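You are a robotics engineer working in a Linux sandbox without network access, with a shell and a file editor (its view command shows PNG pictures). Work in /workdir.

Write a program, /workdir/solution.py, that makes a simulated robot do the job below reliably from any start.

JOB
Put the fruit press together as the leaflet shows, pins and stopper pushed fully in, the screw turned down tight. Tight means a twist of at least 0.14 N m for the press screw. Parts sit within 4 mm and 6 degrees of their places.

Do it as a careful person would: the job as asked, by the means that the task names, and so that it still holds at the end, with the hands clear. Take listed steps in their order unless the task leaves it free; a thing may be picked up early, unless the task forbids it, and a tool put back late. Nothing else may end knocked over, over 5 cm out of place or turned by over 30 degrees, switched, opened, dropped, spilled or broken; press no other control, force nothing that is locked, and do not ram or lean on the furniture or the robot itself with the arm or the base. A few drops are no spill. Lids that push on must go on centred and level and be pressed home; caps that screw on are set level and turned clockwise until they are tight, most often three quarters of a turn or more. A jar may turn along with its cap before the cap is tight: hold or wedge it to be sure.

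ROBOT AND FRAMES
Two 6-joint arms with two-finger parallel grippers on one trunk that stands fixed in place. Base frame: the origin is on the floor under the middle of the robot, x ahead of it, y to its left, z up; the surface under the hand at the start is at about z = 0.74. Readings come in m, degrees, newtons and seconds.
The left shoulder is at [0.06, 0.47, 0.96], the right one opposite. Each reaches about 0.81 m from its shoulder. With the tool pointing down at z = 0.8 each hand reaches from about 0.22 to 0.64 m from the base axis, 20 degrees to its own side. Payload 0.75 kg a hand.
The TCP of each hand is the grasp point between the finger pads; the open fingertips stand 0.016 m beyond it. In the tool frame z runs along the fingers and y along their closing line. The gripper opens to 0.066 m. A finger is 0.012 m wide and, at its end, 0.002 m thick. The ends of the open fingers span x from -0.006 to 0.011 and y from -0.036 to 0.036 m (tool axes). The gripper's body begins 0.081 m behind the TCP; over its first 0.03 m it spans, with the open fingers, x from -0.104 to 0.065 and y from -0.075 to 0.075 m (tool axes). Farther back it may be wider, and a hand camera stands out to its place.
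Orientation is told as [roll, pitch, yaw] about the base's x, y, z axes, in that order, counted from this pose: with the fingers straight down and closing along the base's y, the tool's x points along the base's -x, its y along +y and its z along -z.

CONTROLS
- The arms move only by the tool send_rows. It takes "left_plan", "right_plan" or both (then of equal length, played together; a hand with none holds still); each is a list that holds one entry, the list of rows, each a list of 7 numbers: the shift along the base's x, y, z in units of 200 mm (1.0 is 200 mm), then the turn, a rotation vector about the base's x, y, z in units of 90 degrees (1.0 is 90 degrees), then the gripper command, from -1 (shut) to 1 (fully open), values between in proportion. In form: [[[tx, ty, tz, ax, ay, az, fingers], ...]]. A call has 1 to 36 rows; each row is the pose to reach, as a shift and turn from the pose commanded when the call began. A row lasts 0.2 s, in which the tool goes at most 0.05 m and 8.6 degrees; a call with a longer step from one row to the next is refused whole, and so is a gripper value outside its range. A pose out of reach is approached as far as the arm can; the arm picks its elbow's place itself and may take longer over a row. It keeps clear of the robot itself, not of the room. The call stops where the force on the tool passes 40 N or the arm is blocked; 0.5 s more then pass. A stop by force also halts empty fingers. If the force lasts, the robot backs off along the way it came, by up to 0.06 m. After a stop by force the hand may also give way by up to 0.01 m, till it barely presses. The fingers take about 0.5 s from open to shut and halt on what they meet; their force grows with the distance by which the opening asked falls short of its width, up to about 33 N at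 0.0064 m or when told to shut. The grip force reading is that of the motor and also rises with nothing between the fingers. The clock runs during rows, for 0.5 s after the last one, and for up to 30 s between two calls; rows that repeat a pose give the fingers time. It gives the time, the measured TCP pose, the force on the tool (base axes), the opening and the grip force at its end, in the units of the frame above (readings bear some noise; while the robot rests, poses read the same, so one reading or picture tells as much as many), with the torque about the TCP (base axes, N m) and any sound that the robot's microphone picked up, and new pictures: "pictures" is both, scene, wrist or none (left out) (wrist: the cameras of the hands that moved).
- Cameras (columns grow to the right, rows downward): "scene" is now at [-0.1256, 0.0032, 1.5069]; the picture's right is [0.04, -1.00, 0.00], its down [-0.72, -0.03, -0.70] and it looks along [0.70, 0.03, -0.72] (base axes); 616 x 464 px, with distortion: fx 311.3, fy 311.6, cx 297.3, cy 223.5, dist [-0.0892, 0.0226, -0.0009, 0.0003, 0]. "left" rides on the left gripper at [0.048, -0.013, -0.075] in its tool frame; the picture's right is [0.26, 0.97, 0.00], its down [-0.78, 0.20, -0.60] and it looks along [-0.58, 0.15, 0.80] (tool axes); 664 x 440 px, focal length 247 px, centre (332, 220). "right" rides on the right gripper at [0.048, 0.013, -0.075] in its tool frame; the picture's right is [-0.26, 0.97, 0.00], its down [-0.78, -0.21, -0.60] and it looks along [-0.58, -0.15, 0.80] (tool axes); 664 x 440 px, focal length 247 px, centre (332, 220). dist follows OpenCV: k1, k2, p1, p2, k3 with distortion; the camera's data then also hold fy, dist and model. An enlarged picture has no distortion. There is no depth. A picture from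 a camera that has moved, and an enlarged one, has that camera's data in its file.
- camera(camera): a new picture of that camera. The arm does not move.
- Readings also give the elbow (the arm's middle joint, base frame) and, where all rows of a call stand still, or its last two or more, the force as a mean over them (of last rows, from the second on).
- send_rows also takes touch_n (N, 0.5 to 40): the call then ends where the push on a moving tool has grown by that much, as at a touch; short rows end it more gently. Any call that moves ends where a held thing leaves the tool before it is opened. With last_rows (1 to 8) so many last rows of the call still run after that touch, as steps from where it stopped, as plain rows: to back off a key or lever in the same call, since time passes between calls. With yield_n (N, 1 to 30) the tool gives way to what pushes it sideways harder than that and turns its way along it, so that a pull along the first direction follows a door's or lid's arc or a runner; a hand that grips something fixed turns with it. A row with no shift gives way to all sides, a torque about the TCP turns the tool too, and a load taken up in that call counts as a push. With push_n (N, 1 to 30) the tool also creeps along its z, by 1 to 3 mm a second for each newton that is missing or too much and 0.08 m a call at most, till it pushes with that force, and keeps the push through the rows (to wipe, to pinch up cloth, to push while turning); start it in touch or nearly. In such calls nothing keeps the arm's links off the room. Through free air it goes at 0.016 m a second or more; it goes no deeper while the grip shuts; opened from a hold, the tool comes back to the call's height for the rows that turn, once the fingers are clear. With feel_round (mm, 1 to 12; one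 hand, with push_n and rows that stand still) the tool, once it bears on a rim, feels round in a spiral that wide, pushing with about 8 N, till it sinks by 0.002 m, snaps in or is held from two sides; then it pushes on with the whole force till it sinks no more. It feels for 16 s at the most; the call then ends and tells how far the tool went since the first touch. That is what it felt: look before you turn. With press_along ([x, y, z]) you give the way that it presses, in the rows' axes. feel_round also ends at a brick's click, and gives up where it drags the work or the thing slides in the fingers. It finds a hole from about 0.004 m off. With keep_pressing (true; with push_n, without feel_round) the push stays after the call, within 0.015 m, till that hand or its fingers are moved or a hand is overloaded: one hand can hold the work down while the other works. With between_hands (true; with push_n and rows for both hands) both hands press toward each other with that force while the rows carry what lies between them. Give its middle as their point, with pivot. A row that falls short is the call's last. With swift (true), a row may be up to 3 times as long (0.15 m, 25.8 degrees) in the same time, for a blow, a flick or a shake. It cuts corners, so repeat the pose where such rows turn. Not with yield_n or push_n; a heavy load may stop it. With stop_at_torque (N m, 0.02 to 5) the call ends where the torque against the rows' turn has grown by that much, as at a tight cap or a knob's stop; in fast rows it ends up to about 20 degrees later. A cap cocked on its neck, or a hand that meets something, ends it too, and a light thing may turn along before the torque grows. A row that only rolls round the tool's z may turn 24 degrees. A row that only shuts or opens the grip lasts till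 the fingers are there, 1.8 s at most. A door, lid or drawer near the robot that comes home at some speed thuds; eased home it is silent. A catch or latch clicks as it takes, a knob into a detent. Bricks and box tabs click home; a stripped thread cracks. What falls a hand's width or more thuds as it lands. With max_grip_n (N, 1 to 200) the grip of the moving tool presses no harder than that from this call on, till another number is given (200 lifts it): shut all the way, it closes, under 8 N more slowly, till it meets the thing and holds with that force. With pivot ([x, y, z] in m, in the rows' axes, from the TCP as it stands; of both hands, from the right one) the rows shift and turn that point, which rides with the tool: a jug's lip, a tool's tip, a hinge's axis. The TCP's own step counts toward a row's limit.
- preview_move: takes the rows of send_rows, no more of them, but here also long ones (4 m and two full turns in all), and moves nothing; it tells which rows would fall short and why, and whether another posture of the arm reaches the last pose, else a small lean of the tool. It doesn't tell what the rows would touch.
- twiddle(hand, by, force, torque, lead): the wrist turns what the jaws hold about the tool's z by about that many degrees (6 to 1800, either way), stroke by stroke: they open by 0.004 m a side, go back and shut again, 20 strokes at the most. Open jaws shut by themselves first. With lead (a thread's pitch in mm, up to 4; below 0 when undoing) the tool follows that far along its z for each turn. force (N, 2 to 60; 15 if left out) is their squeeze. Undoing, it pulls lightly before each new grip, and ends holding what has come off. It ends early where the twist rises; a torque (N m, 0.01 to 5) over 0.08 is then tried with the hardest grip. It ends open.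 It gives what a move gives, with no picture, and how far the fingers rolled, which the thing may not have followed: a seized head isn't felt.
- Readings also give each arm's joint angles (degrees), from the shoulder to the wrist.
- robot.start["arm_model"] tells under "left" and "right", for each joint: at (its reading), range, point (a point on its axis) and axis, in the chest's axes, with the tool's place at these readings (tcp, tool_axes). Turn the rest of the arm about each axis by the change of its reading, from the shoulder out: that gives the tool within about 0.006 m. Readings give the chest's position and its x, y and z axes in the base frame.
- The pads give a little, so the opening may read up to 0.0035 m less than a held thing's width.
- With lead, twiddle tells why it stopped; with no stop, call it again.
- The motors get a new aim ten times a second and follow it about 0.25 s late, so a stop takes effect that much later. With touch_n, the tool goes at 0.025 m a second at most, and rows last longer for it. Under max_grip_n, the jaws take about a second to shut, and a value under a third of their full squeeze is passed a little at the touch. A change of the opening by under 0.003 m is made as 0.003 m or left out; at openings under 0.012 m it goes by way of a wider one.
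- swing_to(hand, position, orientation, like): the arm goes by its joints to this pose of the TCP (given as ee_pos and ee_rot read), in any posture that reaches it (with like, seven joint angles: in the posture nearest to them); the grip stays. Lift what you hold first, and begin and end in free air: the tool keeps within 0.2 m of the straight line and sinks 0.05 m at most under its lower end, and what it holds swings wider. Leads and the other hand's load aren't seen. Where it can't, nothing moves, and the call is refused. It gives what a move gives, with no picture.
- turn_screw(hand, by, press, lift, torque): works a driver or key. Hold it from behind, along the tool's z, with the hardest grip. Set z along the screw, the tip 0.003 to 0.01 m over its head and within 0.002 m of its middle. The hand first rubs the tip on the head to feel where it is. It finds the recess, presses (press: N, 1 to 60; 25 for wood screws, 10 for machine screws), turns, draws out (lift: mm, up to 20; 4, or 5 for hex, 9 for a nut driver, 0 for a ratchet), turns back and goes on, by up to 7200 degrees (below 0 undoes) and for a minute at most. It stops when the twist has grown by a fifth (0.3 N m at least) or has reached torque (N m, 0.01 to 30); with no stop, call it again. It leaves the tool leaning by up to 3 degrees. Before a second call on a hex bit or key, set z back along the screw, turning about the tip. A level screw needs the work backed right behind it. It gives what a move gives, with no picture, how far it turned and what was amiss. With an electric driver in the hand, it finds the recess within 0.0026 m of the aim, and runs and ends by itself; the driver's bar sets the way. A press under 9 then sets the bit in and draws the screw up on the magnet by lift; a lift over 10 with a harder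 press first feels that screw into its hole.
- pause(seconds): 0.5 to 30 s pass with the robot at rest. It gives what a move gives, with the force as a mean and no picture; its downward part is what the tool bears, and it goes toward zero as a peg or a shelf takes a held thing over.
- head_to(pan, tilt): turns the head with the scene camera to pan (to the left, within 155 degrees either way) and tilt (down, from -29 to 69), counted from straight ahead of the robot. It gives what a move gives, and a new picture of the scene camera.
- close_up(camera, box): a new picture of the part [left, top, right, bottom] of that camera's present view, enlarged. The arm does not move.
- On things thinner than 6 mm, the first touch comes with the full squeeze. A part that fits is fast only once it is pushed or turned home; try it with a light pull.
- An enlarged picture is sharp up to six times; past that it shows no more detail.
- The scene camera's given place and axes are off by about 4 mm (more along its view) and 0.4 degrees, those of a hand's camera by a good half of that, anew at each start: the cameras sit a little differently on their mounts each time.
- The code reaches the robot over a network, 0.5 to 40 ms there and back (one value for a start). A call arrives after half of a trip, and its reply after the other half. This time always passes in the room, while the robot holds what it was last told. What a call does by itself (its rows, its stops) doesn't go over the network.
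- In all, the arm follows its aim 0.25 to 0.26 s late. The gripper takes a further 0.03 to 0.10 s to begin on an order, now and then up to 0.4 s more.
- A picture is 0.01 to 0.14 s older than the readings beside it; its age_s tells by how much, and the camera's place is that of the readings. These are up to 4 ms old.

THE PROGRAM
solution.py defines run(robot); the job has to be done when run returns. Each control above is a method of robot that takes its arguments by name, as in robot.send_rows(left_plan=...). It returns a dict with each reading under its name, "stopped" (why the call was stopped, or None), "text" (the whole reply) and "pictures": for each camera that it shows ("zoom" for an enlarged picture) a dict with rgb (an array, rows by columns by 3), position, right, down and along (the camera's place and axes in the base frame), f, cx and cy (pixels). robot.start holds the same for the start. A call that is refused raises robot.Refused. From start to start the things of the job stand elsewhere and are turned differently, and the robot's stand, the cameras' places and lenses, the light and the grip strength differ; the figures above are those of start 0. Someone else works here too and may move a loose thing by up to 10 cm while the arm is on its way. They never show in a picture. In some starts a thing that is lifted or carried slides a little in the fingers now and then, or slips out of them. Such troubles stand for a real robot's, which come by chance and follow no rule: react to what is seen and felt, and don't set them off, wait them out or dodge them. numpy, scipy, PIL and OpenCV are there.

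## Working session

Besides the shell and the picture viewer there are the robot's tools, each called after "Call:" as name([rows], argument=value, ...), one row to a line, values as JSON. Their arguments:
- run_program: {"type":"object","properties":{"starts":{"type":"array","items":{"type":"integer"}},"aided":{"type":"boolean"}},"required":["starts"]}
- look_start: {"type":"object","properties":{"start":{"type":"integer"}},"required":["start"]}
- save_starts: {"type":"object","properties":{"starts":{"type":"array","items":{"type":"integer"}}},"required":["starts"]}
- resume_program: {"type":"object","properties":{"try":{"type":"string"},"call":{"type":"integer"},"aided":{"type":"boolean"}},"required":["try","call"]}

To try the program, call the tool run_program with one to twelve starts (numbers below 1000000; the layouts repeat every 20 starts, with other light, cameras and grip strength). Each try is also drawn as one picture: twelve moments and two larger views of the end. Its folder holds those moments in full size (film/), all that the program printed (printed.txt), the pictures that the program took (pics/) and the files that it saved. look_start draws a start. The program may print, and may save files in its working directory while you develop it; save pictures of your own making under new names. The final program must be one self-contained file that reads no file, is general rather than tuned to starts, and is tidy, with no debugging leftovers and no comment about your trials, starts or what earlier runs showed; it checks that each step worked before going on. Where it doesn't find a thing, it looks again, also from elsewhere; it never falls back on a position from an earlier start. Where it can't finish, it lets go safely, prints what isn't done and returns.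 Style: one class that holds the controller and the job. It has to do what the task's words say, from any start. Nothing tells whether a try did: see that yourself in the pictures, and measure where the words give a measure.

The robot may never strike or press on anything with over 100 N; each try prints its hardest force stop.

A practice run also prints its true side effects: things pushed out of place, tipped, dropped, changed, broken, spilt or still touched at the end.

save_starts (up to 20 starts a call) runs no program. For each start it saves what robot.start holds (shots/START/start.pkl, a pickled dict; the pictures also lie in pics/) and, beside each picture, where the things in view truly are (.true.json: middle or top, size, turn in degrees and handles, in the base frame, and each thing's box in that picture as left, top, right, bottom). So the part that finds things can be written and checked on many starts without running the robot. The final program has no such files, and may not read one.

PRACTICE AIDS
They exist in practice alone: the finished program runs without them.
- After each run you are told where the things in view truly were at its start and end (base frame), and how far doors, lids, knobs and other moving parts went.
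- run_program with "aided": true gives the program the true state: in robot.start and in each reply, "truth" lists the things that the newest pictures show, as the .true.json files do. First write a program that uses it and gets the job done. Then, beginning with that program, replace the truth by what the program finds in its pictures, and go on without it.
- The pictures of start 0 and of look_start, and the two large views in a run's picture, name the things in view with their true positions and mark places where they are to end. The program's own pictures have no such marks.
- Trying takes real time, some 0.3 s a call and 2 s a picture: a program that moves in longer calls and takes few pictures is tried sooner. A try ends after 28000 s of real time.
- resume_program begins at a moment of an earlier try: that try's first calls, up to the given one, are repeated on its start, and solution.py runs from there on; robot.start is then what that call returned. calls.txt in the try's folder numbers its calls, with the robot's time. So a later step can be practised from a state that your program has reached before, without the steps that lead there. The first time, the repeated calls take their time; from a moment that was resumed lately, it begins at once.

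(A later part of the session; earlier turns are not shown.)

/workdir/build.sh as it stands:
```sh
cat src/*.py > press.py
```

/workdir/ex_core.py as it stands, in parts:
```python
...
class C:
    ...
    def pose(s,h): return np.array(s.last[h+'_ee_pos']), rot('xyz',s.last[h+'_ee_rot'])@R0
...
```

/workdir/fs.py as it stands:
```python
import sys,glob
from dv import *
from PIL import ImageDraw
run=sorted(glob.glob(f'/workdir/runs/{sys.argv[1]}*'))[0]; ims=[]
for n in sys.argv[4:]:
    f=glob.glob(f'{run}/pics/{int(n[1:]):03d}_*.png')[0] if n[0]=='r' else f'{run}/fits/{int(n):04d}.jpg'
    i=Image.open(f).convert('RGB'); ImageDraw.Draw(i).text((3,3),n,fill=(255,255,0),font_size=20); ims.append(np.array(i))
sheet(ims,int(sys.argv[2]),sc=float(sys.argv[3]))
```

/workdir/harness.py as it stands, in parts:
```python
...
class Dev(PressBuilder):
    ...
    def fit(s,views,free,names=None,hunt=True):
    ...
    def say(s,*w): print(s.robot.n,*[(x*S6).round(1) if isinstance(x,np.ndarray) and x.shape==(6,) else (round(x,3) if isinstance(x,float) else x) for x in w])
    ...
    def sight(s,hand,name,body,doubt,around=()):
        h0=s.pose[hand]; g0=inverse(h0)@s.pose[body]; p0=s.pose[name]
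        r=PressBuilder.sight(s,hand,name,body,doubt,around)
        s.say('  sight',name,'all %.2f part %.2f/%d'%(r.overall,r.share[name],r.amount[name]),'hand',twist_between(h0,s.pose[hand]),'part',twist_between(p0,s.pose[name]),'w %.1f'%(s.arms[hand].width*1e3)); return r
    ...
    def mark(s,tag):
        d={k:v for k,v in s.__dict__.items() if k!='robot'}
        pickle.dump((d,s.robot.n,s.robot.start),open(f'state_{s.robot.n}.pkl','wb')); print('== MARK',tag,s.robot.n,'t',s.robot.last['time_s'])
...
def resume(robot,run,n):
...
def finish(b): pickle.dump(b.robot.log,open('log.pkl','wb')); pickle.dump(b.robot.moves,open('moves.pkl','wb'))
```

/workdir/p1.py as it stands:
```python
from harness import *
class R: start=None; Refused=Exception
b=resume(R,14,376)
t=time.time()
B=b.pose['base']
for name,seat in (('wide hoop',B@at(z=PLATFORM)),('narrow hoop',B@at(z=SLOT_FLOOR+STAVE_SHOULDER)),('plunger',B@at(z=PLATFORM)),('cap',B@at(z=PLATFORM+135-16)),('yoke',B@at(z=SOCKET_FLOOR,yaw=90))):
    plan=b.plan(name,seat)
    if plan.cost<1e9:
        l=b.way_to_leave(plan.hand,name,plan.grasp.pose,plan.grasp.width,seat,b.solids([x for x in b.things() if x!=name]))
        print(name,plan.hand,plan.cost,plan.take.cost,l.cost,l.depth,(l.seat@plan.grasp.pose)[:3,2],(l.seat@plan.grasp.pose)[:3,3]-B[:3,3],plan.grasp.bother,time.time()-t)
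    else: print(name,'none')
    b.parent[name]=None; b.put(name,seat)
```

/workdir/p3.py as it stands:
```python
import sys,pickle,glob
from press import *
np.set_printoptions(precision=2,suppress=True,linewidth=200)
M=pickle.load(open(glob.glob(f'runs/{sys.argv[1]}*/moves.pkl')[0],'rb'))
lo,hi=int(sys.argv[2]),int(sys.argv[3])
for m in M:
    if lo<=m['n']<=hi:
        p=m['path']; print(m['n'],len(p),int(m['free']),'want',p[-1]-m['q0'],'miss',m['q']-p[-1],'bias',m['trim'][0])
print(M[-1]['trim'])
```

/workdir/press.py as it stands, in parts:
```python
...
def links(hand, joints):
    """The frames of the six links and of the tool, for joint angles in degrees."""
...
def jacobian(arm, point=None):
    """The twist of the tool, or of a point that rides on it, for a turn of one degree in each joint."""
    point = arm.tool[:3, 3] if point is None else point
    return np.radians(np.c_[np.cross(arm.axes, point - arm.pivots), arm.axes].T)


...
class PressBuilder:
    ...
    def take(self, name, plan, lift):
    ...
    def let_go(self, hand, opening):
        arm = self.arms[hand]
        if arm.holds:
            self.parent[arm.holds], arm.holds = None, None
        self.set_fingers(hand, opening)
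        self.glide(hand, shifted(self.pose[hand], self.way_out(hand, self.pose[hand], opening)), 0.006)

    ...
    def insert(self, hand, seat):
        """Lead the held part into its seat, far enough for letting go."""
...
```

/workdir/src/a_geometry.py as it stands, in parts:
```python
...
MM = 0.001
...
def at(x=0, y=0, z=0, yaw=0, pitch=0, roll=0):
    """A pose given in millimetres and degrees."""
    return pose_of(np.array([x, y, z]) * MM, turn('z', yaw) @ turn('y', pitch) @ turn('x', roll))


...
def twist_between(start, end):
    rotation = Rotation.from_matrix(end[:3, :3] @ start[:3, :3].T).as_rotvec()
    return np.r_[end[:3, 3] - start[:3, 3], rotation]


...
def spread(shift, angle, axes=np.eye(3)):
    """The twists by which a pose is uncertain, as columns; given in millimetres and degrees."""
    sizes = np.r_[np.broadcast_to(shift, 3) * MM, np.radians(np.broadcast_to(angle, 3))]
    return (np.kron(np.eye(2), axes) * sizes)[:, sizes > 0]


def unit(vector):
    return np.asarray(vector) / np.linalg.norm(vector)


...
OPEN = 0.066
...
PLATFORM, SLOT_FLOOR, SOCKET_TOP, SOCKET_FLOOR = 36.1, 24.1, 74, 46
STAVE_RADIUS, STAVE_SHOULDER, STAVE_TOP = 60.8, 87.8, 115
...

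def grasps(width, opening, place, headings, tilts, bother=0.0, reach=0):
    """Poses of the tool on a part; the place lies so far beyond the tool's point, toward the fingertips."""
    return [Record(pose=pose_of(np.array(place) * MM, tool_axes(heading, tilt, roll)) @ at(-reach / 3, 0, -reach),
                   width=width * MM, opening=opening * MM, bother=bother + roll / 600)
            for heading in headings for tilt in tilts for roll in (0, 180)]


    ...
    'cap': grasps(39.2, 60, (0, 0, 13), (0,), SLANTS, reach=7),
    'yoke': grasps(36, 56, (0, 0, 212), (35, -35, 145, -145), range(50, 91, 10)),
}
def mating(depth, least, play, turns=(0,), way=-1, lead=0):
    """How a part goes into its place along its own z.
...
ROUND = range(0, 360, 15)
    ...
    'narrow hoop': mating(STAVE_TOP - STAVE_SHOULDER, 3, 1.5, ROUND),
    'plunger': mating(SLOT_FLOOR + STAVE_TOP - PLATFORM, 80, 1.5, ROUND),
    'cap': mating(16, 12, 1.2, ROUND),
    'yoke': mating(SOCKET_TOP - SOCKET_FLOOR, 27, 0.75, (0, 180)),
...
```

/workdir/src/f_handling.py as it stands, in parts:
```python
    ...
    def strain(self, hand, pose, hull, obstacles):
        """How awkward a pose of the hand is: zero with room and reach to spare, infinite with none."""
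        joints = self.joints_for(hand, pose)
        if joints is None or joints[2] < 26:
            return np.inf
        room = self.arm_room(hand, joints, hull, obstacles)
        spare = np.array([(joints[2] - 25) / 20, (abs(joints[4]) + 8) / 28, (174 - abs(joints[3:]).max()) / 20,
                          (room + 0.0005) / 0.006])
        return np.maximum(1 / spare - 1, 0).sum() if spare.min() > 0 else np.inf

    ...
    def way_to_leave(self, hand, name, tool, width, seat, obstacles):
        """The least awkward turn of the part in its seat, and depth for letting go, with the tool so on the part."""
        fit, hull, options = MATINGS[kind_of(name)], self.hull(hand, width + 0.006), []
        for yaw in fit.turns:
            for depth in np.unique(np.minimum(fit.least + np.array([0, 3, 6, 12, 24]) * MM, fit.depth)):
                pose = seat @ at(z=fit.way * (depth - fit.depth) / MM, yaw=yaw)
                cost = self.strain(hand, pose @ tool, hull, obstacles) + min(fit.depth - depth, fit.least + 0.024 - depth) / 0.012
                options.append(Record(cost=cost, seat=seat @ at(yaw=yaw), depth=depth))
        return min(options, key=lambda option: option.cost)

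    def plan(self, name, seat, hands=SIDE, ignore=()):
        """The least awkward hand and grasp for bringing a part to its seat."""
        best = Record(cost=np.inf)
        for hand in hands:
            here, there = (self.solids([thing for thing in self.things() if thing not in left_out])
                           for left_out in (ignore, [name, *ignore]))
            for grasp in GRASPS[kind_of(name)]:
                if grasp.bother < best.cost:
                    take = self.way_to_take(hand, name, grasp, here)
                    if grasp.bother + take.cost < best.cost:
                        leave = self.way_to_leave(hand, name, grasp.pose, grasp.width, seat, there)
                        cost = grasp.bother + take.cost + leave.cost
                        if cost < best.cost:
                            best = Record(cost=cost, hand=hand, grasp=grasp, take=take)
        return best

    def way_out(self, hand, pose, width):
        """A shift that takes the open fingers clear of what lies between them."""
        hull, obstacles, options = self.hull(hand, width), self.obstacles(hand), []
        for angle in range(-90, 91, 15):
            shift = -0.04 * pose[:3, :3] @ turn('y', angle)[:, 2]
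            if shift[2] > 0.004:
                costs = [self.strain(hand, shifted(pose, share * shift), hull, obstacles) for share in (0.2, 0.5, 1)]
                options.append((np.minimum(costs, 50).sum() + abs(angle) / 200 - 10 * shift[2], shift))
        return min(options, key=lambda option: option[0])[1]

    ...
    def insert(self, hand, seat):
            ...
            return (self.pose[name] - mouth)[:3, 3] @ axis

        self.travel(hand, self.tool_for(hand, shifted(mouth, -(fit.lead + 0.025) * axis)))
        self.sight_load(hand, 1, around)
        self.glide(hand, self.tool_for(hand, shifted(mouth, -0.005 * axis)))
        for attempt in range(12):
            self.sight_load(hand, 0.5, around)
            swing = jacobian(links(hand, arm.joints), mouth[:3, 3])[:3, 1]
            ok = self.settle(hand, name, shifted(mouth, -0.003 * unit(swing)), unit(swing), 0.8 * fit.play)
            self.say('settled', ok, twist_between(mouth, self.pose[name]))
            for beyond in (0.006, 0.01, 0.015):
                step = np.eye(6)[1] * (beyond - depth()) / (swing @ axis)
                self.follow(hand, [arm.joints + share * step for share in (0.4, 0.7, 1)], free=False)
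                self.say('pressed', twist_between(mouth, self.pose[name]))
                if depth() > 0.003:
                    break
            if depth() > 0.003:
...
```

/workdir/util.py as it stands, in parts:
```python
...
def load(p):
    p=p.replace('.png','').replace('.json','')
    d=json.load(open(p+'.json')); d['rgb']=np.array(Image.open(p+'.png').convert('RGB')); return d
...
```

```bash
cd /workdir && python - <<'EOF'
s=open('src/a_geometry.py').read()
s=s.replace("bother=0.0, reach=0):","bother=0.0, reach=0, rolls=(0, 180)):").replace("bother=bother + roll / 600)","bother=bother + 0.3 * (roll == 180))").replace("for roll in (0, 180)]","for roll in rolls]")
s=s.replace("""    'yoke': grasps(36, 56, (0, 0, 212), (35, -35, 145, -145), range(50, 91, 10)),""","""    'yoke': grasps(25.9, 46, (0, 0, 211.6), range(45, 136, 10), (90,), rolls=(90, -90)),""")
open('src/a_geometry.py','w').write(s)
EOF
sh build.sh; python p1.py | tail -1
cat > solution.py <<'EOF'
import sys; sys.path.insert(0,'/workdir')
from harness import *
def run(robot):
    b=resume(robot,8,41); B=b.pose['base']
    try:
      for name,seat,lift in (('plunger',B@at(z=PLATFORM),.03),('cap',B@at(z=PLATFORM+135-16),.03),('yoke',B@at(z=SOCKET_FLOOR,yaw=90),.06)):
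        plan=b.plan(name,seat); h=plan.hand; b.say(name,h,plan.cost)
        b.take(name,plan,lift); b.mark('held')
        b.insert(h,seat)
        b.let_go(h,min(OPEN,plan.grasp.width+.014))
        b.sight(h,name,name,spread((2,2,4),2)); b.say('final',twist_between(seat,b.pose[name])); b.mark(name)
    except Exception: traceback.print_exc(limit=-2); b.mark('fail')
    finish(b)
EOF
python - <<'EOF'
s=open('/workdir/src/a_geometry.py').read()
s=s.replace("'plunger': mating(SLOT_FLOOR + STAVE_TOP - PLATFORM, 80, 1.5, ROUND)","'plunger': mating(SLOT_FLOOR + STAVE_TOP - PLATFORM, 90, 1.5, ROUND)")
open('/workdir/src/a_geometry.py','w').write(s)
EOF
sh build.sh
```

```text
yoke right 0.0 0.0 0.0 0.028 [ 0.97  0.25 -0.  ] [0.   0.   0.26] 0.0 8.087835788726807
```

Call:
resume_program(try="008_start0", call=41)

```text
start 0: the program ran to its end; ended at 166 s after 59 calls; force stops 0; side effects: none; picture: runs/018_start0/film.png
truly, at the start (base frame, m): basket stave middle [0.6, 0.441, 0.801], turned -90.0 degrees; basket stave middle [0.6, 0.377, 0.801], turned -90.0 degrees; basket stave middle [0.6, 0.313, 0.801], turned -90.0 degrees; basket stave middle [0.6, 0.249, 0.801], turned -90.0 degrees; basket stave middle [0.66, 0.441, 0.801], turned -90.0 degrees; basket stave middle [0.66, 0.377, 0.801], turned -90.0 degrees; basket stave middle [0.66, 0.313, 0.801], turned -90.0 degrees; basket stave middle [0.66, 0.249, 0.801], turned -90.0 degrees; wide black hoop middle [0.382, 0.277, 0.753], turned -82.0 degrees; narrow bright hoop middle [0.384, 0.468, 0.748], turned -107.0 degrees; press plunger middle [0.36, -0.065, 0.807], turned -67.0 degrees; thrust cap middle [0.468, -0.287, 0.75], turned -117.0 degrees; press yoke middle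 [0.565, -0.385, 0.856], turned 0.0 degrees; yoke pin middle [0.601, -0.213, 0.761], turned -90.0 degrees; yoke pin middle [0.601, -0.255, 0.761], turned -90.0 degrees; spout stopper middle [0.601, -0.297, 0.761], turned -90.0 degrees
truly, at the end (base frame, m): basket stave middle [0.6, 0.441, 0.801], turned -90.0 degrees; basket stave middle [0.6, 0.377, 0.801], turned -90.0 degrees; basket stave middle [0.6, 0.313, 0.801], turned -90.0 degrees; basket stave middle [0.6, 0.249, 0.801], turned -90.0 degrees; basket stave middle [0.66, 0.441, 0.801], turned -90.0 degrees; basket stave middle [0.66, 0.377, 0.801], turned -90.0 degrees; basket stave middle [0.66, 0.313, 0.801], turned -90.0 degrees; basket stave middle [0.66, 0.249, 0.801], turned -90.0 degrees; wide black hoop middle [0.382, 0.277, 0.753], turned -82.0 degrees; narrow bright hoop middle [0.384, 0.468, 0.748], turned -107.0 degrees; press plunger middle [0.587, 0.053, 0.843], turned -127.0 degrees; thrust cap middle [0.587, 0.053, 0.909], turned -42.0 degrees; press yoke middle [0.565, -0.385, 0.856], turned 0.0 degrees; yoke pin middle [0.601, -0.213, 0.761], turned -90.0 degrees; yoke pin middle [0.601, -0.255, 0.761], turned -90.0 degrees; spout stopper middle [0.601, -0.297, 0.761], turned -90.0 degrees
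41 plunger left 0.0
44   sight plunger all 0.84 part 0.81/154 hand [-4.5  1.3 -1.9 -0.1 -0.  -0. ] part [ 0.   0.2  0.4 -0.  -0.5  0. ] w 56.0
50   sight plunger all 0.88 part 0.81/161 hand [-0.3 -0.1 -0.1  0.  -0.   0.1] part [-0.2  0.1  0.2  0.2 -0.1  0.1] w 29.0
== MARK held 50 t 88.1
50 leave 0.0 0.103
53   sight plunger all 0.83 part 0.76/276 hand [-2.   1.4  0.3 -0.1  0.1  0.2] part [-2.4  1.  -0.2  0.3  0.5  0.2] w 29.0
56   sight plunger all 0.85 part 0.82/276 hand [ 0.1 -0.1  1.6  0.4  0.3  0.1] part [-0.2  0.3  1.7  0.2  0.2  0.1] w 29.0
64 settled False [-0.5  2.1 -5.3  0.5  0.5  0.2]
65 pressed [-1.1  3.1 -5.8  0.7  0.7  0.3]
68   sight plunger all 0.84 part 0.81/277 hand [-0.5 -0.5 -0.5  0.   0.1  0.2] part [-0.6  0.4 -0.5  0.2  0.   0.2] w 29.0
68 in 103.0 [   0.5    0.2 -101.9   -0.    -0.     0.3]
72   sight plunger all 0.87 part 0.82/317 hand [ 0.4 -0.   0.6  0.1  0.1 -0. ] part [-0.1 -0.1  0.3 -0.   0.1 -0. ] w 44.0
72 final [  0.4   0.1   1.4  -0.1   0.  -59.7]
== MARK plunger 72 t 118.8
72 cap right 1.265
76   sight cap all 0.85 part 0.62/50 hand [ 1.  -0.9  1.8 -0.1 -0.3 -0.1] part [ 0.5 -0.1 -0.2  0.4  1.  -0. ] w 60.1
84   sight cap all 0.83 part 0.62/34 hand [-0.3 -0.2  0.1  0.   0.1  0.1] part [-0.3 -0.1  0.1 -0.  -0.1  0.1] w 39.3
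== MARK held 84 t 147.2
84 leave 0.23 0.016
87   sight cap all 0.87 part 0.68/34 hand [ 0.5  1.6  1.3  0.3 -0.2  0.2] part [ 0.8  1.8  1.   0.4 -0.3  0.2] w 39.3
90   sight cap all 0.90 part 0.78/34 hand [ 0.2  0.5 -0.3  0.1  0.   0.1] part [ 0.4  0.7 -0.5  0.2 -0.2  0.1] w 39.3
92 settled True [ 0.2 -0.5  3.9  0.1 -0.1  0.1]
93 pressed [ 0.1 -1.  -5.9 -0.4  0.4  0.1]
96   sight cap all 0.83 part 0.78/34 hand [ 0.6  0.6  0.7 -0.   0.1 -0. ] part [ 0.7  0.6  0.7 -0.1  0.1 -0. ] w 39.3
96 in 16.0 [  1.7   2.7 -12.4  -0.1  -0.2  -0.3]
100   sight cap all 0.81 part 0.67/60 hand [ 0.1  0.6 -0.1  0.1  0.1  0.1] part [-0.2  0.1 -1.2  1.  -1.5  0. ] w 53.3
100 final [ 1.5  2.8  2.4 -0.3 -2.  74.7]
== MARK cap 100 t 165.8
100 yoke right 0.0
Traceback (most recent call last):
  File "/workdir/press.py", line 1160, in take
    shift = self.way_out(hand, self.pose[name] @ plan.take.tool, grasp.opening)
  File "/workdir/press.py", line 1139, in way_out
    return min(options, key=lambda option: option[0])[1]
           ~~~^^^^^^^^^^^^^^^^^^^^^^^^^^^^^^^^^^^^^^^
ValueError: min() iterable argument is empty
== MARK fail 100 t 165.8
```

```bash
cd /workdir && python p3.py 018 45 98 | cut -c1-110; python p3.py 015 380 390 | cut -c1-110;  python p3.py 014 45 135 | cut -c1-110 | awk '$2>2'
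```

```text
45 3 1 want [ 1.29  2.23 -1.61  0.65 -1.28  0.16] miss [ 0.11  0.06 -0.13  0.    0.09 -0.02] bias [ 0.02  0.01
46 3 1 want [ 1.14  1.99 -0.8   0.27 -1.75  0.17] miss [ 0.02  0.05  0.    0.16  0.   -0.18] bias [ 0.03  0.02
48 6 0 want [-0.01 -1.99 -2.06 -1.02  3.05  2.86] miss [ 0.01  0.27  0.08 -0.34 -0.13  0.15] bias [ 0.03  0.02
51 15 1 want [ 38.43  -2.84 -21.22 -58.59  -3.75 112.11] miss [-0.08  0.21 -0.1   0.14 -0.26 -0.29] bias [ 0.0
54 3 1 want [ 0.09 -2.55  8.57 -1.29 -6.11  2.81] miss [-0.08  0.41  0.57 -0.03 -0.42 -0.03] bias [ 0.02  0.04
57 1 1 want [ 0.   -0.4   0.    0.    0.    0.49] miss [-0.02  0.03  0.38 -0.05 -0.15 -0.02] bias [ 0.01  0.08
58 1 1 want [ 0.   -0.19  0.    0.16 -0.24 -0.26] miss [-0.07  0.17  0.52  0.3  -0.36 -0.29] bias [ 0.01  0.08
59 1 1 want [ 0.   -0.45  0.   -0.2   0.    0.32] miss [-0.01  0.33  0.07 -0.09 -0.03  0.02] bias [ 0.01  0.08
60 1 1 want [ 0.   -0.36  0.    0.12  0.    0.  ] miss [-0.08  0.16  0.    0.1  -0.13 -0.07] bias [ 0.01  0.08
61 1 1 want [ 0.28  0.    0.   -0.62  0.    0.21] miss [-0.01 -0.03 -0.73  0.09  0.5  -0.18] bias [ 0.01  0.08
62 1 1 want [0.   0.27 0.   0.   0.2  0.2 ] miss [ 0.04  0.01  0.19 -0.18  0.29  0.14] bias [ 0.01  0.08  0.02
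63 1 1 want [ 0.    0.    0.    0.06 -0.43  0.  ] miss [ 0.03 -0.05  0.97 -0.11 -0.61  0.38] bias [ 0.01  0.08
64 1 1 want [ 0.   -0.55  0.    0.    0.   -0.28] miss [ 0.02  0.39  0.56  0.2  -0.28 -0.11] bias [ 0.01  0.08
65 3 0 want [0.   0.06 0.   0.   0.   0.  ] miss [-0.03 -0.05 -0.04  0.25  0.25 -0.22] bias [ 0.01  0.08  0.02
66 25 0 want [ -0.04   2.1   15.21  -6.08 -16.92   9.1 ] miss [ 0.07 -0.14 -0.15  0.1   0.19 -0.37] bias [ 0.0
70 7 1 want [ 1.25 -7.35  7.64 -1.11  0.26  1.86] miss [-0.04 -0.25  0.29 -0.24 -0.22  0.08] bias [ 0.01  0.08
73 22 1 want [ 57.98 -67.88  41.07  26.31  61.14 -16.14] miss [-0.12 -0.18 -0.02  0.09  0.01 -0.16] bias [ 0.0
74 32 1 want [ 77.22  63.33  10.63 -76.17 -51.68 169.32] miss [-0.1   0.04  0.14  0.08 -0.09 -0.02] bias [0. 0
77 3 1 want [-2.61  2.22 -1.5  -1.8  -2.45 -0.19] miss [ 0.04  0.05 -0.21  0.54  0.14 -0.73] bias [-0.01  0.  
78 3 1 want [-2.33  2.45 -1.2  -3.33 -1.41  1.88] miss [ 0.08  0.26 -0.1   0.21  0.17 -0.1 ] bias [-0.01  0.01
79 1 1 want [ 0.   -0.23  0.    0.    0.    0.  ] miss [-0.04 -0.2  -0.03 -0.18 -0.05  0.27] bias [ 0.    0.03
80 1 1 want [ 0.    0.2   0.    0.3   0.   -0.42] miss [ 0.05  0.09 -0.   -0.13  0.08  0.34] bias [ 0.    0.03
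82 6 0 want [ 0.02 -4.97  1.06  3.42  0.84 -5.12] miss [0.08 0.1  0.04 0.06 0.01 0.24] bias [ 0.    0.03 -0.02
85 21 1 want [   0.4    21.    -80.09   75.69   -8.17 -137.32] miss [-0.04  0.17  0.04 -0.31  0.28  0.33] bias
88 3 1 want [-0.01 -0.31  3.93  0.16 -3.64 -0.16] miss [ 0.01 -0.34  0.63  0.19 -0.68 -0.13] bias [-0.    0.05
91 1 1 want [ 0.    0.22  0.   -0.33  0.    0.31] miss [-0.01  0.62  0.05  0.09 -0.   -0.33] bias [-0.    0.02
92 1 1 want [ 0.   -0.65  0.    0.    0.    0.24] miss [-0.09 -0.16  0.02  0.35  0.28 -0.42] bias [-0.    0.02
93 3 0 want [0.   0.77 0.   0.   0.   0.  ] miss [-0.02  0.14 -0.26  0.02  0.08  0.02] bias [-0.    0.02  0.05
94 3 0 want [ 0.13  0.11  2.03 -0.44 -2.69  0.51] miss [ 0.17  0.48 -1.34 -0.71  0.59  0.74] bias [-0.    0.02
98 7 1 want [  0.08 -10.79  15.6   -0.43  -4.81   0.51] miss [ 0.09  0.01 -0.37 -0.36  0.19  0.42] bias [-0.  
[[-0.    0.02  0.05  0.07 -0.01 -0.05]
 [ 0.    0.    0.    0.    0.    0.  ]]
380 3 1 want [-1.24  2.33  0.52 -1.15 -3.28  0.7 ] miss [-0.06  0.14 -0.19  0.18  0.15 -0.35] bias [ 0.06 -0.1
381 3 1 want [-0.84  2.69 -0.18 -1.65 -2.6   1.42] miss [-0.16  0.26 -0.44  0.06  0.22  0.02] bias [ 0.05 -0.1
382 1 1 want [0.27 0.   0.   0.   0.43 0.  ] miss [-0.1  -0.03 -0.01  0.13  0.04 -0.04] bias [ 0.03 -0.13  0.5
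384 6 0 want [-0.01 -4.04 -0.25  2.32  3.72 -3.16] miss [-0.04  0.71 -0.38 -0.05 -0.06  0.76] bias [ 0.03 -0.1
[[ 0.03 -0.13  0.51 -0.04 -0.31  0.21]
 [ 0.    0.    0.    0.    0.    0.  ]]
45 3 1 want [ 0.75  1.92 -0.15 -0.17 -0.11  1.67] miss [-0.01 -0.09 -0.44  0.12  0.29 -0.12] bias [-0.02 -0.  
46 3 1 want [ 0.84  1.93  0.31 -0.14 -0.77  1.96] miss [ 0.03 -0.06 -0.04 -0.09 -0.05  0.07] bias [-0.02 -0.03
48 6 0 want [-0.   -2.09 -1.65  0.21  2.41 -2.87] miss [ 0.   -0.1   0.78 -0.01 -0.3   0.37] bias [-0.02 -0.04
51 22 1 want [-32.18  -6.56   7.16   7.43 -38.17 -38.07] miss [-0.08  0.09  0.3   0.24 -0.2  -0.21] bias [-0.0
54 3 1 want [ 0.21  2.08 -0.4  -1.15 -1.19  2.03] miss [-0.11 -0.23  0.34  0.03 -0.37 -0.01] bias [-0.04 -0.02
65 3 0 want [0.   0.69 0.   0.   0.   0.  ] miss [ 0.02 -0.24  0.3   0.08 -0.13 -0.18] bias [-0.08 -0.01 -0.01
70 7 1 want [ 2.12 -8.32 11.21 -2.95 -0.51  4.93] miss [ 0.09 -0.13  0.26 -0.37 -0.05  0.29] bias [-0.08 -0.01
73 10 1 want [16.94 -4.43  6.52  6.44 26.54 25.86] miss [ 0.08 -0.07  0.34 -0.23 -0.37  0.1 ] bias [-0.06 -0.0
76 3 1 want [-1.49  1.63 -0.49 -0.09 -1.08 -0.04] miss [-0.01  0.06  0.19 -0.12 -0.13  0.03] bias [-0.04 -0.06
77 3 1 want [-1.33  1.65 -0.37 -0.38 -1.87  0.09] miss [ 0.14  0.09 -0.04  0.18  0.23  0.01] bias [-0.04 -0.05
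80 6 0 want [-0.01 -2.4  -1.44  0.94  2.82 -2.76] miss [ 0.02  0.23 -0.27 -0.01  0.23 -0.18] bias [-0.01 -0.03
83 28 1 want [ -26.87   -5.3     4.47   57.02  -35.68 -117.31] miss [ 0.1  -0.47  0.35 -0.1   0.15  0.03] bias
86 3 1 want [ 0.08  2.07  0.82  0.65 -2.71 -0.33] miss [ 0.01 -0.11  0.29  0.54 -0.14 -0.63] bias [ 0.02 -0.14
96 3 0 want [0.   0.83 0.   0.   0.   0.  ] miss [ 0.01 -0.04 -0.16  0.34  0.16 -0.28] bias [ 0.02 -0.12  0.23
101 7 1 want [-0.18 -4.37  0.18 -1.6   4.06  1.84] miss [-0.04 -0.25 -0.26  0.15 -0.03 -0.11] bias [ 0.02 -0.1
104 15 1 want [ 18.04  12.71 -17.25  21.92  57.54 -88.22] miss [-0.07 -0.27  0.71  0.28 -0.16 -0.45] bias [ 0.
107 3 1 want [ 1.02  0.15  2.13 -0.26 -2.39 -0.23] miss [ 0.06 -0.11  0.34  0.13 -0.12 -0.05] bias [-0.01 -0.2
108 3 1 want [ 1.22  0.31  2.35  0.25 -2.92 -0.75] miss [ 0.01  0.26 -0.33  0.21  0.15  0.08] bias [ 0.01 -0.2
110 6 0 want [-0.   -2.22 -1.64 -0.05  3.02  2.39] miss [ 0.04  0.01  0.12  0.01 -0.19  0.05] bias [ 0.01 -0.1
114 23 1 want [-12.07   8.   -20.93 -77.98  -4.5  196.38] miss [ 0.06  0.05  0.14  0.05  0.03 -0.05] bias [ 0.
117 3 1 want [ 0.19  2.14 -0.27 -0.65 -0.99  1.29] miss [ 0.08 -0.8   0.89 -0.07 -0.33  0.43] bias [ 0.02 -0.1
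128 3 0 want [0.   1.35 0.   0.   0.   0.  ] miss [ 0.03 -0.2  -0.71 -0.06  0.17 -0.4 ] bias [ 0.05 -0.27  0.4
```

```bash
cd /workdir && python - <<'EOF'
s=open('src/a_geometry.py').read()
s=s.replace("mating(16, 12, 1.2, ROUND)","mating(12, 8, 1.2, ROUND)")
open('src/a_geometry.py','w').write(s)
s=open('src/f_handling.py').read()
s=s.replace("if shift[2] > 0.004:","if shift[2] > -0.003:")
s=s.replace("(joints[2] - 25) / 20","(joints[2] - 22) / 32")
old=s[s.index("        for yaw in fit.turns:\n            for depth"):s.index("    def plan(")]
new='''        for yaw in fit.turns:
            def strain(depth):
                pose = seat @ at(z=fit.way * (depth - fit.depth) / MM, yaw=yaw)
                return self.strain(hand, pose @ tool, hull, obstacles)

            before = strain(-fit.lead - 0.015) / 2
            for depth in np.unique(np.minimum(fit.least + np.array([0, 3, 6, 12]) * MM, fit.depth)):
                short = min(fit.depth - depth, fit.least + 0.012 - depth) / 0.012
                options.append(Record(cost=before + short + (before < np.inf and strain(depth)),
                                      seat=seat @ at(yaw=yaw), depth=depth))
        return min(options, key=lambda option: option.cost)

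'''
s=s.replace(old,new)
s=s.replace("unit(swing), 0.8 * fit.play)","unit(swing), 0.9 * fit.play, 4)")
open('src/f_handling.py','w').write(s)
EOF
sh build.sh; python p1.py
cat > solution.py <<'EOF'
import sys; sys.path.insert(0,'/workdir')
from harness import *
def run(robot):
    b=resume(robot,8,41); B=b.pose['base']
    try:
      for name,seat,lift in (('yoke',B@at(z=SOCKET_FLOOR,yaw=90),.06),):
        plan=b.plan(name,seat); h=plan.hand; b.say(name,h,plan.cost)
        b.take(name,plan,lift); b.mark('held')
        b.insert(h,seat)
        b.let_go(h,min(OPEN,plan.grasp.width+.014))
        b.sight(h,name,name,spread((2,2,4),2)); b.say('final',twist_between(seat,b.pose[name])); b.mark(name)
    except Exception: traceback.print_exc(limit=-2); b.mark('fail')
    finish(b)
EOF
```

```text
wide hoop left 17.161820676172393 0.0 16.861820676172393 -0.003 [ 0.33  0.09 -0.94] [-0.02  0.07  0.07] 0.3 1.9651148319244385
narrow hoop left 1.961306078159132 0.16624974396854353 1.7950563341905885 0.003 [ 0.64 -0.   -0.77] [-0.    0.07  0.13] 0.0 3.426008701324463
plunger left 0.0 0.0 0.0 0.102 [ 0.66 -0.39 -0.64] [0.   0.   0.16] 0.0 3.958855628967285
cap right 2.2185097779847 1.030668673047093 1.187841104937607 0.012 [ 0.54  0.54 -0.64] [-0.   -0.    0.17] 0.0 5.968339204788208
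yoke right 0.0 0.0 0.0 0.028 [ 0.91  0.42 -0.  ] [0.   0.   0.26] 0.0 6.073785305023193
```

Call:
resume_program(try="008_start0", call=41)

```text
start 0: the program ran to its end; ended at 115 s after 30 calls; force stops 1, the hardest at 54 N; side effects: pr yoke is still touched; picture: runs/019_start0/film.png
truly, at the start (base frame, m): basket stave middle [0.6, 0.441, 0.801], turned -90.0 degrees; basket stave middle [0.6, 0.377, 0.801], turned -90.0 degrees; basket stave middle [0.6, 0.313, 0.801], turned -90.0 degrees; basket stave middle [0.6, 0.249, 0.801], turned -90.0 degrees; basket stave middle [0.66, 0.441, 0.801], turned -90.0 degrees; basket stave middle [0.66, 0.377, 0.801], turned -90.0 degrees; basket stave middle [0.66, 0.313, 0.801], turned -90.0 degrees; basket stave middle [0.66, 0.249, 0.801], turned -90.0 degrees; wide black hoop middle [0.382, 0.277, 0.753], turned -82.0 degrees; narrow bright hoop middle [0.384, 0.468, 0.748], turned -107.0 degrees; press plunger middle [0.36, -0.065, 0.807], turned -67.0 degrees; thrust cap middle [0.468, -0.287, 0.75], turned -117.0 degrees; press yoke middle [0.565, -0.385, 0.856], turned 0.0 degrees; yoke pin middle [0.601, -0.213, 0.761], turned -90.0 degrees; yoke pin middle [0.601, -0.255, 0.761], turned -90.0 degrees; spout stopper middle [0.601, -0.297, 0.761], turned -90.0 degrees
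truly, at the end (base frame, m): basket stave middle [0.6, 0.441, 0.801], turned -90.0 degrees; basket stave middle [0.6, 0.377, 0.801], turned -90.0 degrees; basket stave middle [0.6, 0.313, 0.801], turned -90.0 degrees; basket stave middle [0.6, 0.249, 0.801], turned -90.0 degrees; basket stave middle [0.66, 0.441, 0.801], turned -90.0 degrees; basket stave middle [0.66, 0.377, 0.801], turned -90.0 degrees; basket stave middle [0.66, 0.313, 0.801], turned -90.0 degrees; basket stave middle [0.66, 0.249, 0.801], turned -90.0 degrees; wide black hoop middle [0.382, 0.277, 0.753], turned -82.0 degrees; narrow bright hoop middle [0.384, 0.468, 0.748], turned -107.0 degrees; press plunger middle [0.36, -0.065, 0.807], turned -67.0 degrees; thrust cap middle [0.468, -0.287, 0.75], turned -117.0 degrees; press yoke middle [0.582, 0.049, 0.876], turned 90.0 degrees; press screw middle [0.685, -0.165, 0.799], turned -90.0 degrees
41 yoke right 0.0
45   sight yoke all 0.85 part 0.86/294 hand [ 0.8  1.6  1.3 -0.2 -0.2 -0.1] part [ 0.1  0.2 -0.1  0.  -0.   0.1] w 46.1
51   sight yoke all 0.85 part 0.82/192 hand [ 0.9 -0.4 -1.2  0.1  0.  -0.1] part [ 1.8 -1.5 -1.3 -0.2 -0.3  0.2] w 25.9
== MARK held 51 t 91.6
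51 leave 0.0 0.028
56   sight yoke all 0.88 part 0.81/237 hand [ 2.6  0.9  1.7  0.2  0.1 -0. ] part [ 1.9  0.3  1.9 -0.2  0.2  0. ] w 25.9
59   sight yoke all 0.90 part 0.84/230 hand [ 1.2  0.5 -0.3  0.   0.1 -0.1] part [ 0.9  0.7 -0.3  0.   0.1 -0.2] w 25.9
63 settled False [-2.1 -1.5 -6.7 -0.3  1.1  0.2]
64 pressed [-2.3 -1.8 -6.8 -0.3  1.2  0.1]
67   sight yoke all 0.90 part 0.82/224 hand [ 0.8  0.4 -0.1 -0.1  0.1 -0.1] part [ 2.2  1.5 -0.3  0.3 -0.3 -0.5] w 25.9
67 in 28.0 [ -1.7  -1.  -40.3  -0.4   0.3  -0.1]
# 69 STOP stopped in row 6 (right hand): the force on the tool passed its limit at 54 N (the readings are from after the stop); the commanded pose is now the measured one
71   sight yoke all 0.84 part 0.74/264 hand [ 0.2 -0.  -0.2 -0.  -0.1  0.1] part [ 1.3 -0.3 -9.4  0.4 -1.8  0.1] w 40.5
71 final [ -0.5  -1.3 -21.7  -0.   -1.5   0. ]
== MARK yoke 71 t 115.3
```

```bash
cd /workdir && python p3.py 019 45 98 | cut -c1-110; python fs.py 019 3 0.7 50 51 58 59 70 71; python - <<'EOF'
import pickle
from press import *
np.set_printoptions(precision=2,suppress=True,linewidth=200)
K=np.array([160,170,300,42,70,14.])
for m in pickle.load(open('runs/019_start0/moves.pkl','rb')):
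    if m['holds']: print(m['n'],m['q'],'per N',np.degrees(np.degrees(-jacobian(links('right',m['q']))[2])/K),m['force'])
EOF
```

```text
46 3 1 want [-2.19 -1.22  2.3  -1.09 -2.18  1.34] miss [-0.06  0.09  0.01 -0.09 -0.    0.12] bias [-0.01  0.03
47 3 1 want [-2.22 -0.61  1.05 -1.21 -1.86  0.25] miss [-0.14 -0.1   0.17 -0.11 -0.09  0.26] bias [-0.02  0.04
49 11 0 want [ 0.   -6.5  -0.88 -0.92  0.52 -7.4 ] miss [-0.05  0.88  0.2   0.61 -0.14  0.01] bias [-0.03  0.0
54 28 1 want [  19.53    9.28  -27.1   153.03 -127.67  175.44] miss [-0.    0.72  0.4   0.35  0.25 -0.36] bias
57 2 1 want [ 0.11  0.43  2.   -5.74 -2.08  6.72] miss [-0.1   0.65  0.33 -0.28  0.1   0.75] bias [-0.03  0.09
60 1 1 want [ 0.   -0.68  0.   -0.29  0.    0.  ] miss [-0.08  0.68  0.28 -0.43  0.04  0.83] bias [-0.03  0.09
61 1 1 want [ 0.   -0.77  0.   -0.27  0.    0.  ] miss [-0.04  0.71  0.06 -0.26  0.08  0.35] bias [-0.03  0.09
62 1 1 want [ 0.   -0.72  0.    0.    0.    0.  ] miss [-0.03  0.69 -0.12  0.65  0.19 -0.61] bias [-0.03  0.09
63 1 1 want [ 0.   -0.72  0.    0.   -0.08  0.  ] miss [-0.03  0.72 -0.13  0.63  0.32 -0.48] bias [-0.03  0.09
64 3 0 want [ 0.   -0.06  0.    0.    0.    0.  ] miss [-0.    0.04  0.03  0.14 -0.03 -0.1 ] bias [-0.03  0.09
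65 6 0 want [ 0.25  1.96  1.28 -5.65 -2.68  6.04] miss [ 0.03  0.58  0.68 -0.68  0.06  0.78] bias [-0.03  0.09
69 7 1 want [ 2.08 -7.31 14.2  -4.93 -5.67  7.3 ] miss [-1.69  3.59 -6.78  0.79  3.84 -1.73] bias [-0.03  0.09
[[-0.03  0.09  0.04  0.01  0.01 -0.04]
 [ 0.    0.    0.    0.    0.    0.  ]]
49 [  33.83   38.21   82.83  -87.9    93.68 -152.4 ] per N [-0.    0.16  0.05  0.23 -0.08  0.  ] [ 1.4  1.2 -5.5]
54 [ 53.36  48.21  56.14  65.47 -33.73  22.68] per N [-0.    0.24  0.09  0.13  0.08 -0.  ] [-4.5 -3.9 -5.9]
57 [ 53.37  49.29  58.47  59.45 -35.71  30.14] per N [-0.    0.24  0.09  0.13  0.09 -0.  ] [-1.   0.2 -5.7]
60 [ 53.29  49.3   58.75  58.73 -35.68  30.97] per N [-0.    0.24  0.09  0.13  0.1  -0.  ] [ 4.3  6.2 -5.2]
61 [ 53.26  49.24  58.81  58.2  -35.6   31.32] per N [-0.    0.24  0.09  0.13  0.1   0.  ] [ 2.4  4.2 -5.4]
62 [ 53.23  49.2   58.69  58.85 -35.41  30.72] per N [-0.    0.24  0.09  0.13  0.09 -0.  ] [ -8.  -10.3  -5. ]
63 [ 53.2   49.2   58.56  59.48 -35.18  30.23] per N [-0.    0.24  0.09  0.13  0.09  0.  ] [-0.6 -0.7 -5.5]
64 [ 53.19  49.18  58.59  59.62 -35.21  30.13] per N [-0.    0.24  0.09  0.13  0.09  0.  ] [ 2.   2.3 -2. ]
65 [ 53.47  51.73  60.55  53.29 -37.82  36.95] per N [-0.    0.24  0.09  0.12  0.11 -0.  ] [ 1.7  2.2 -6.8]
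```

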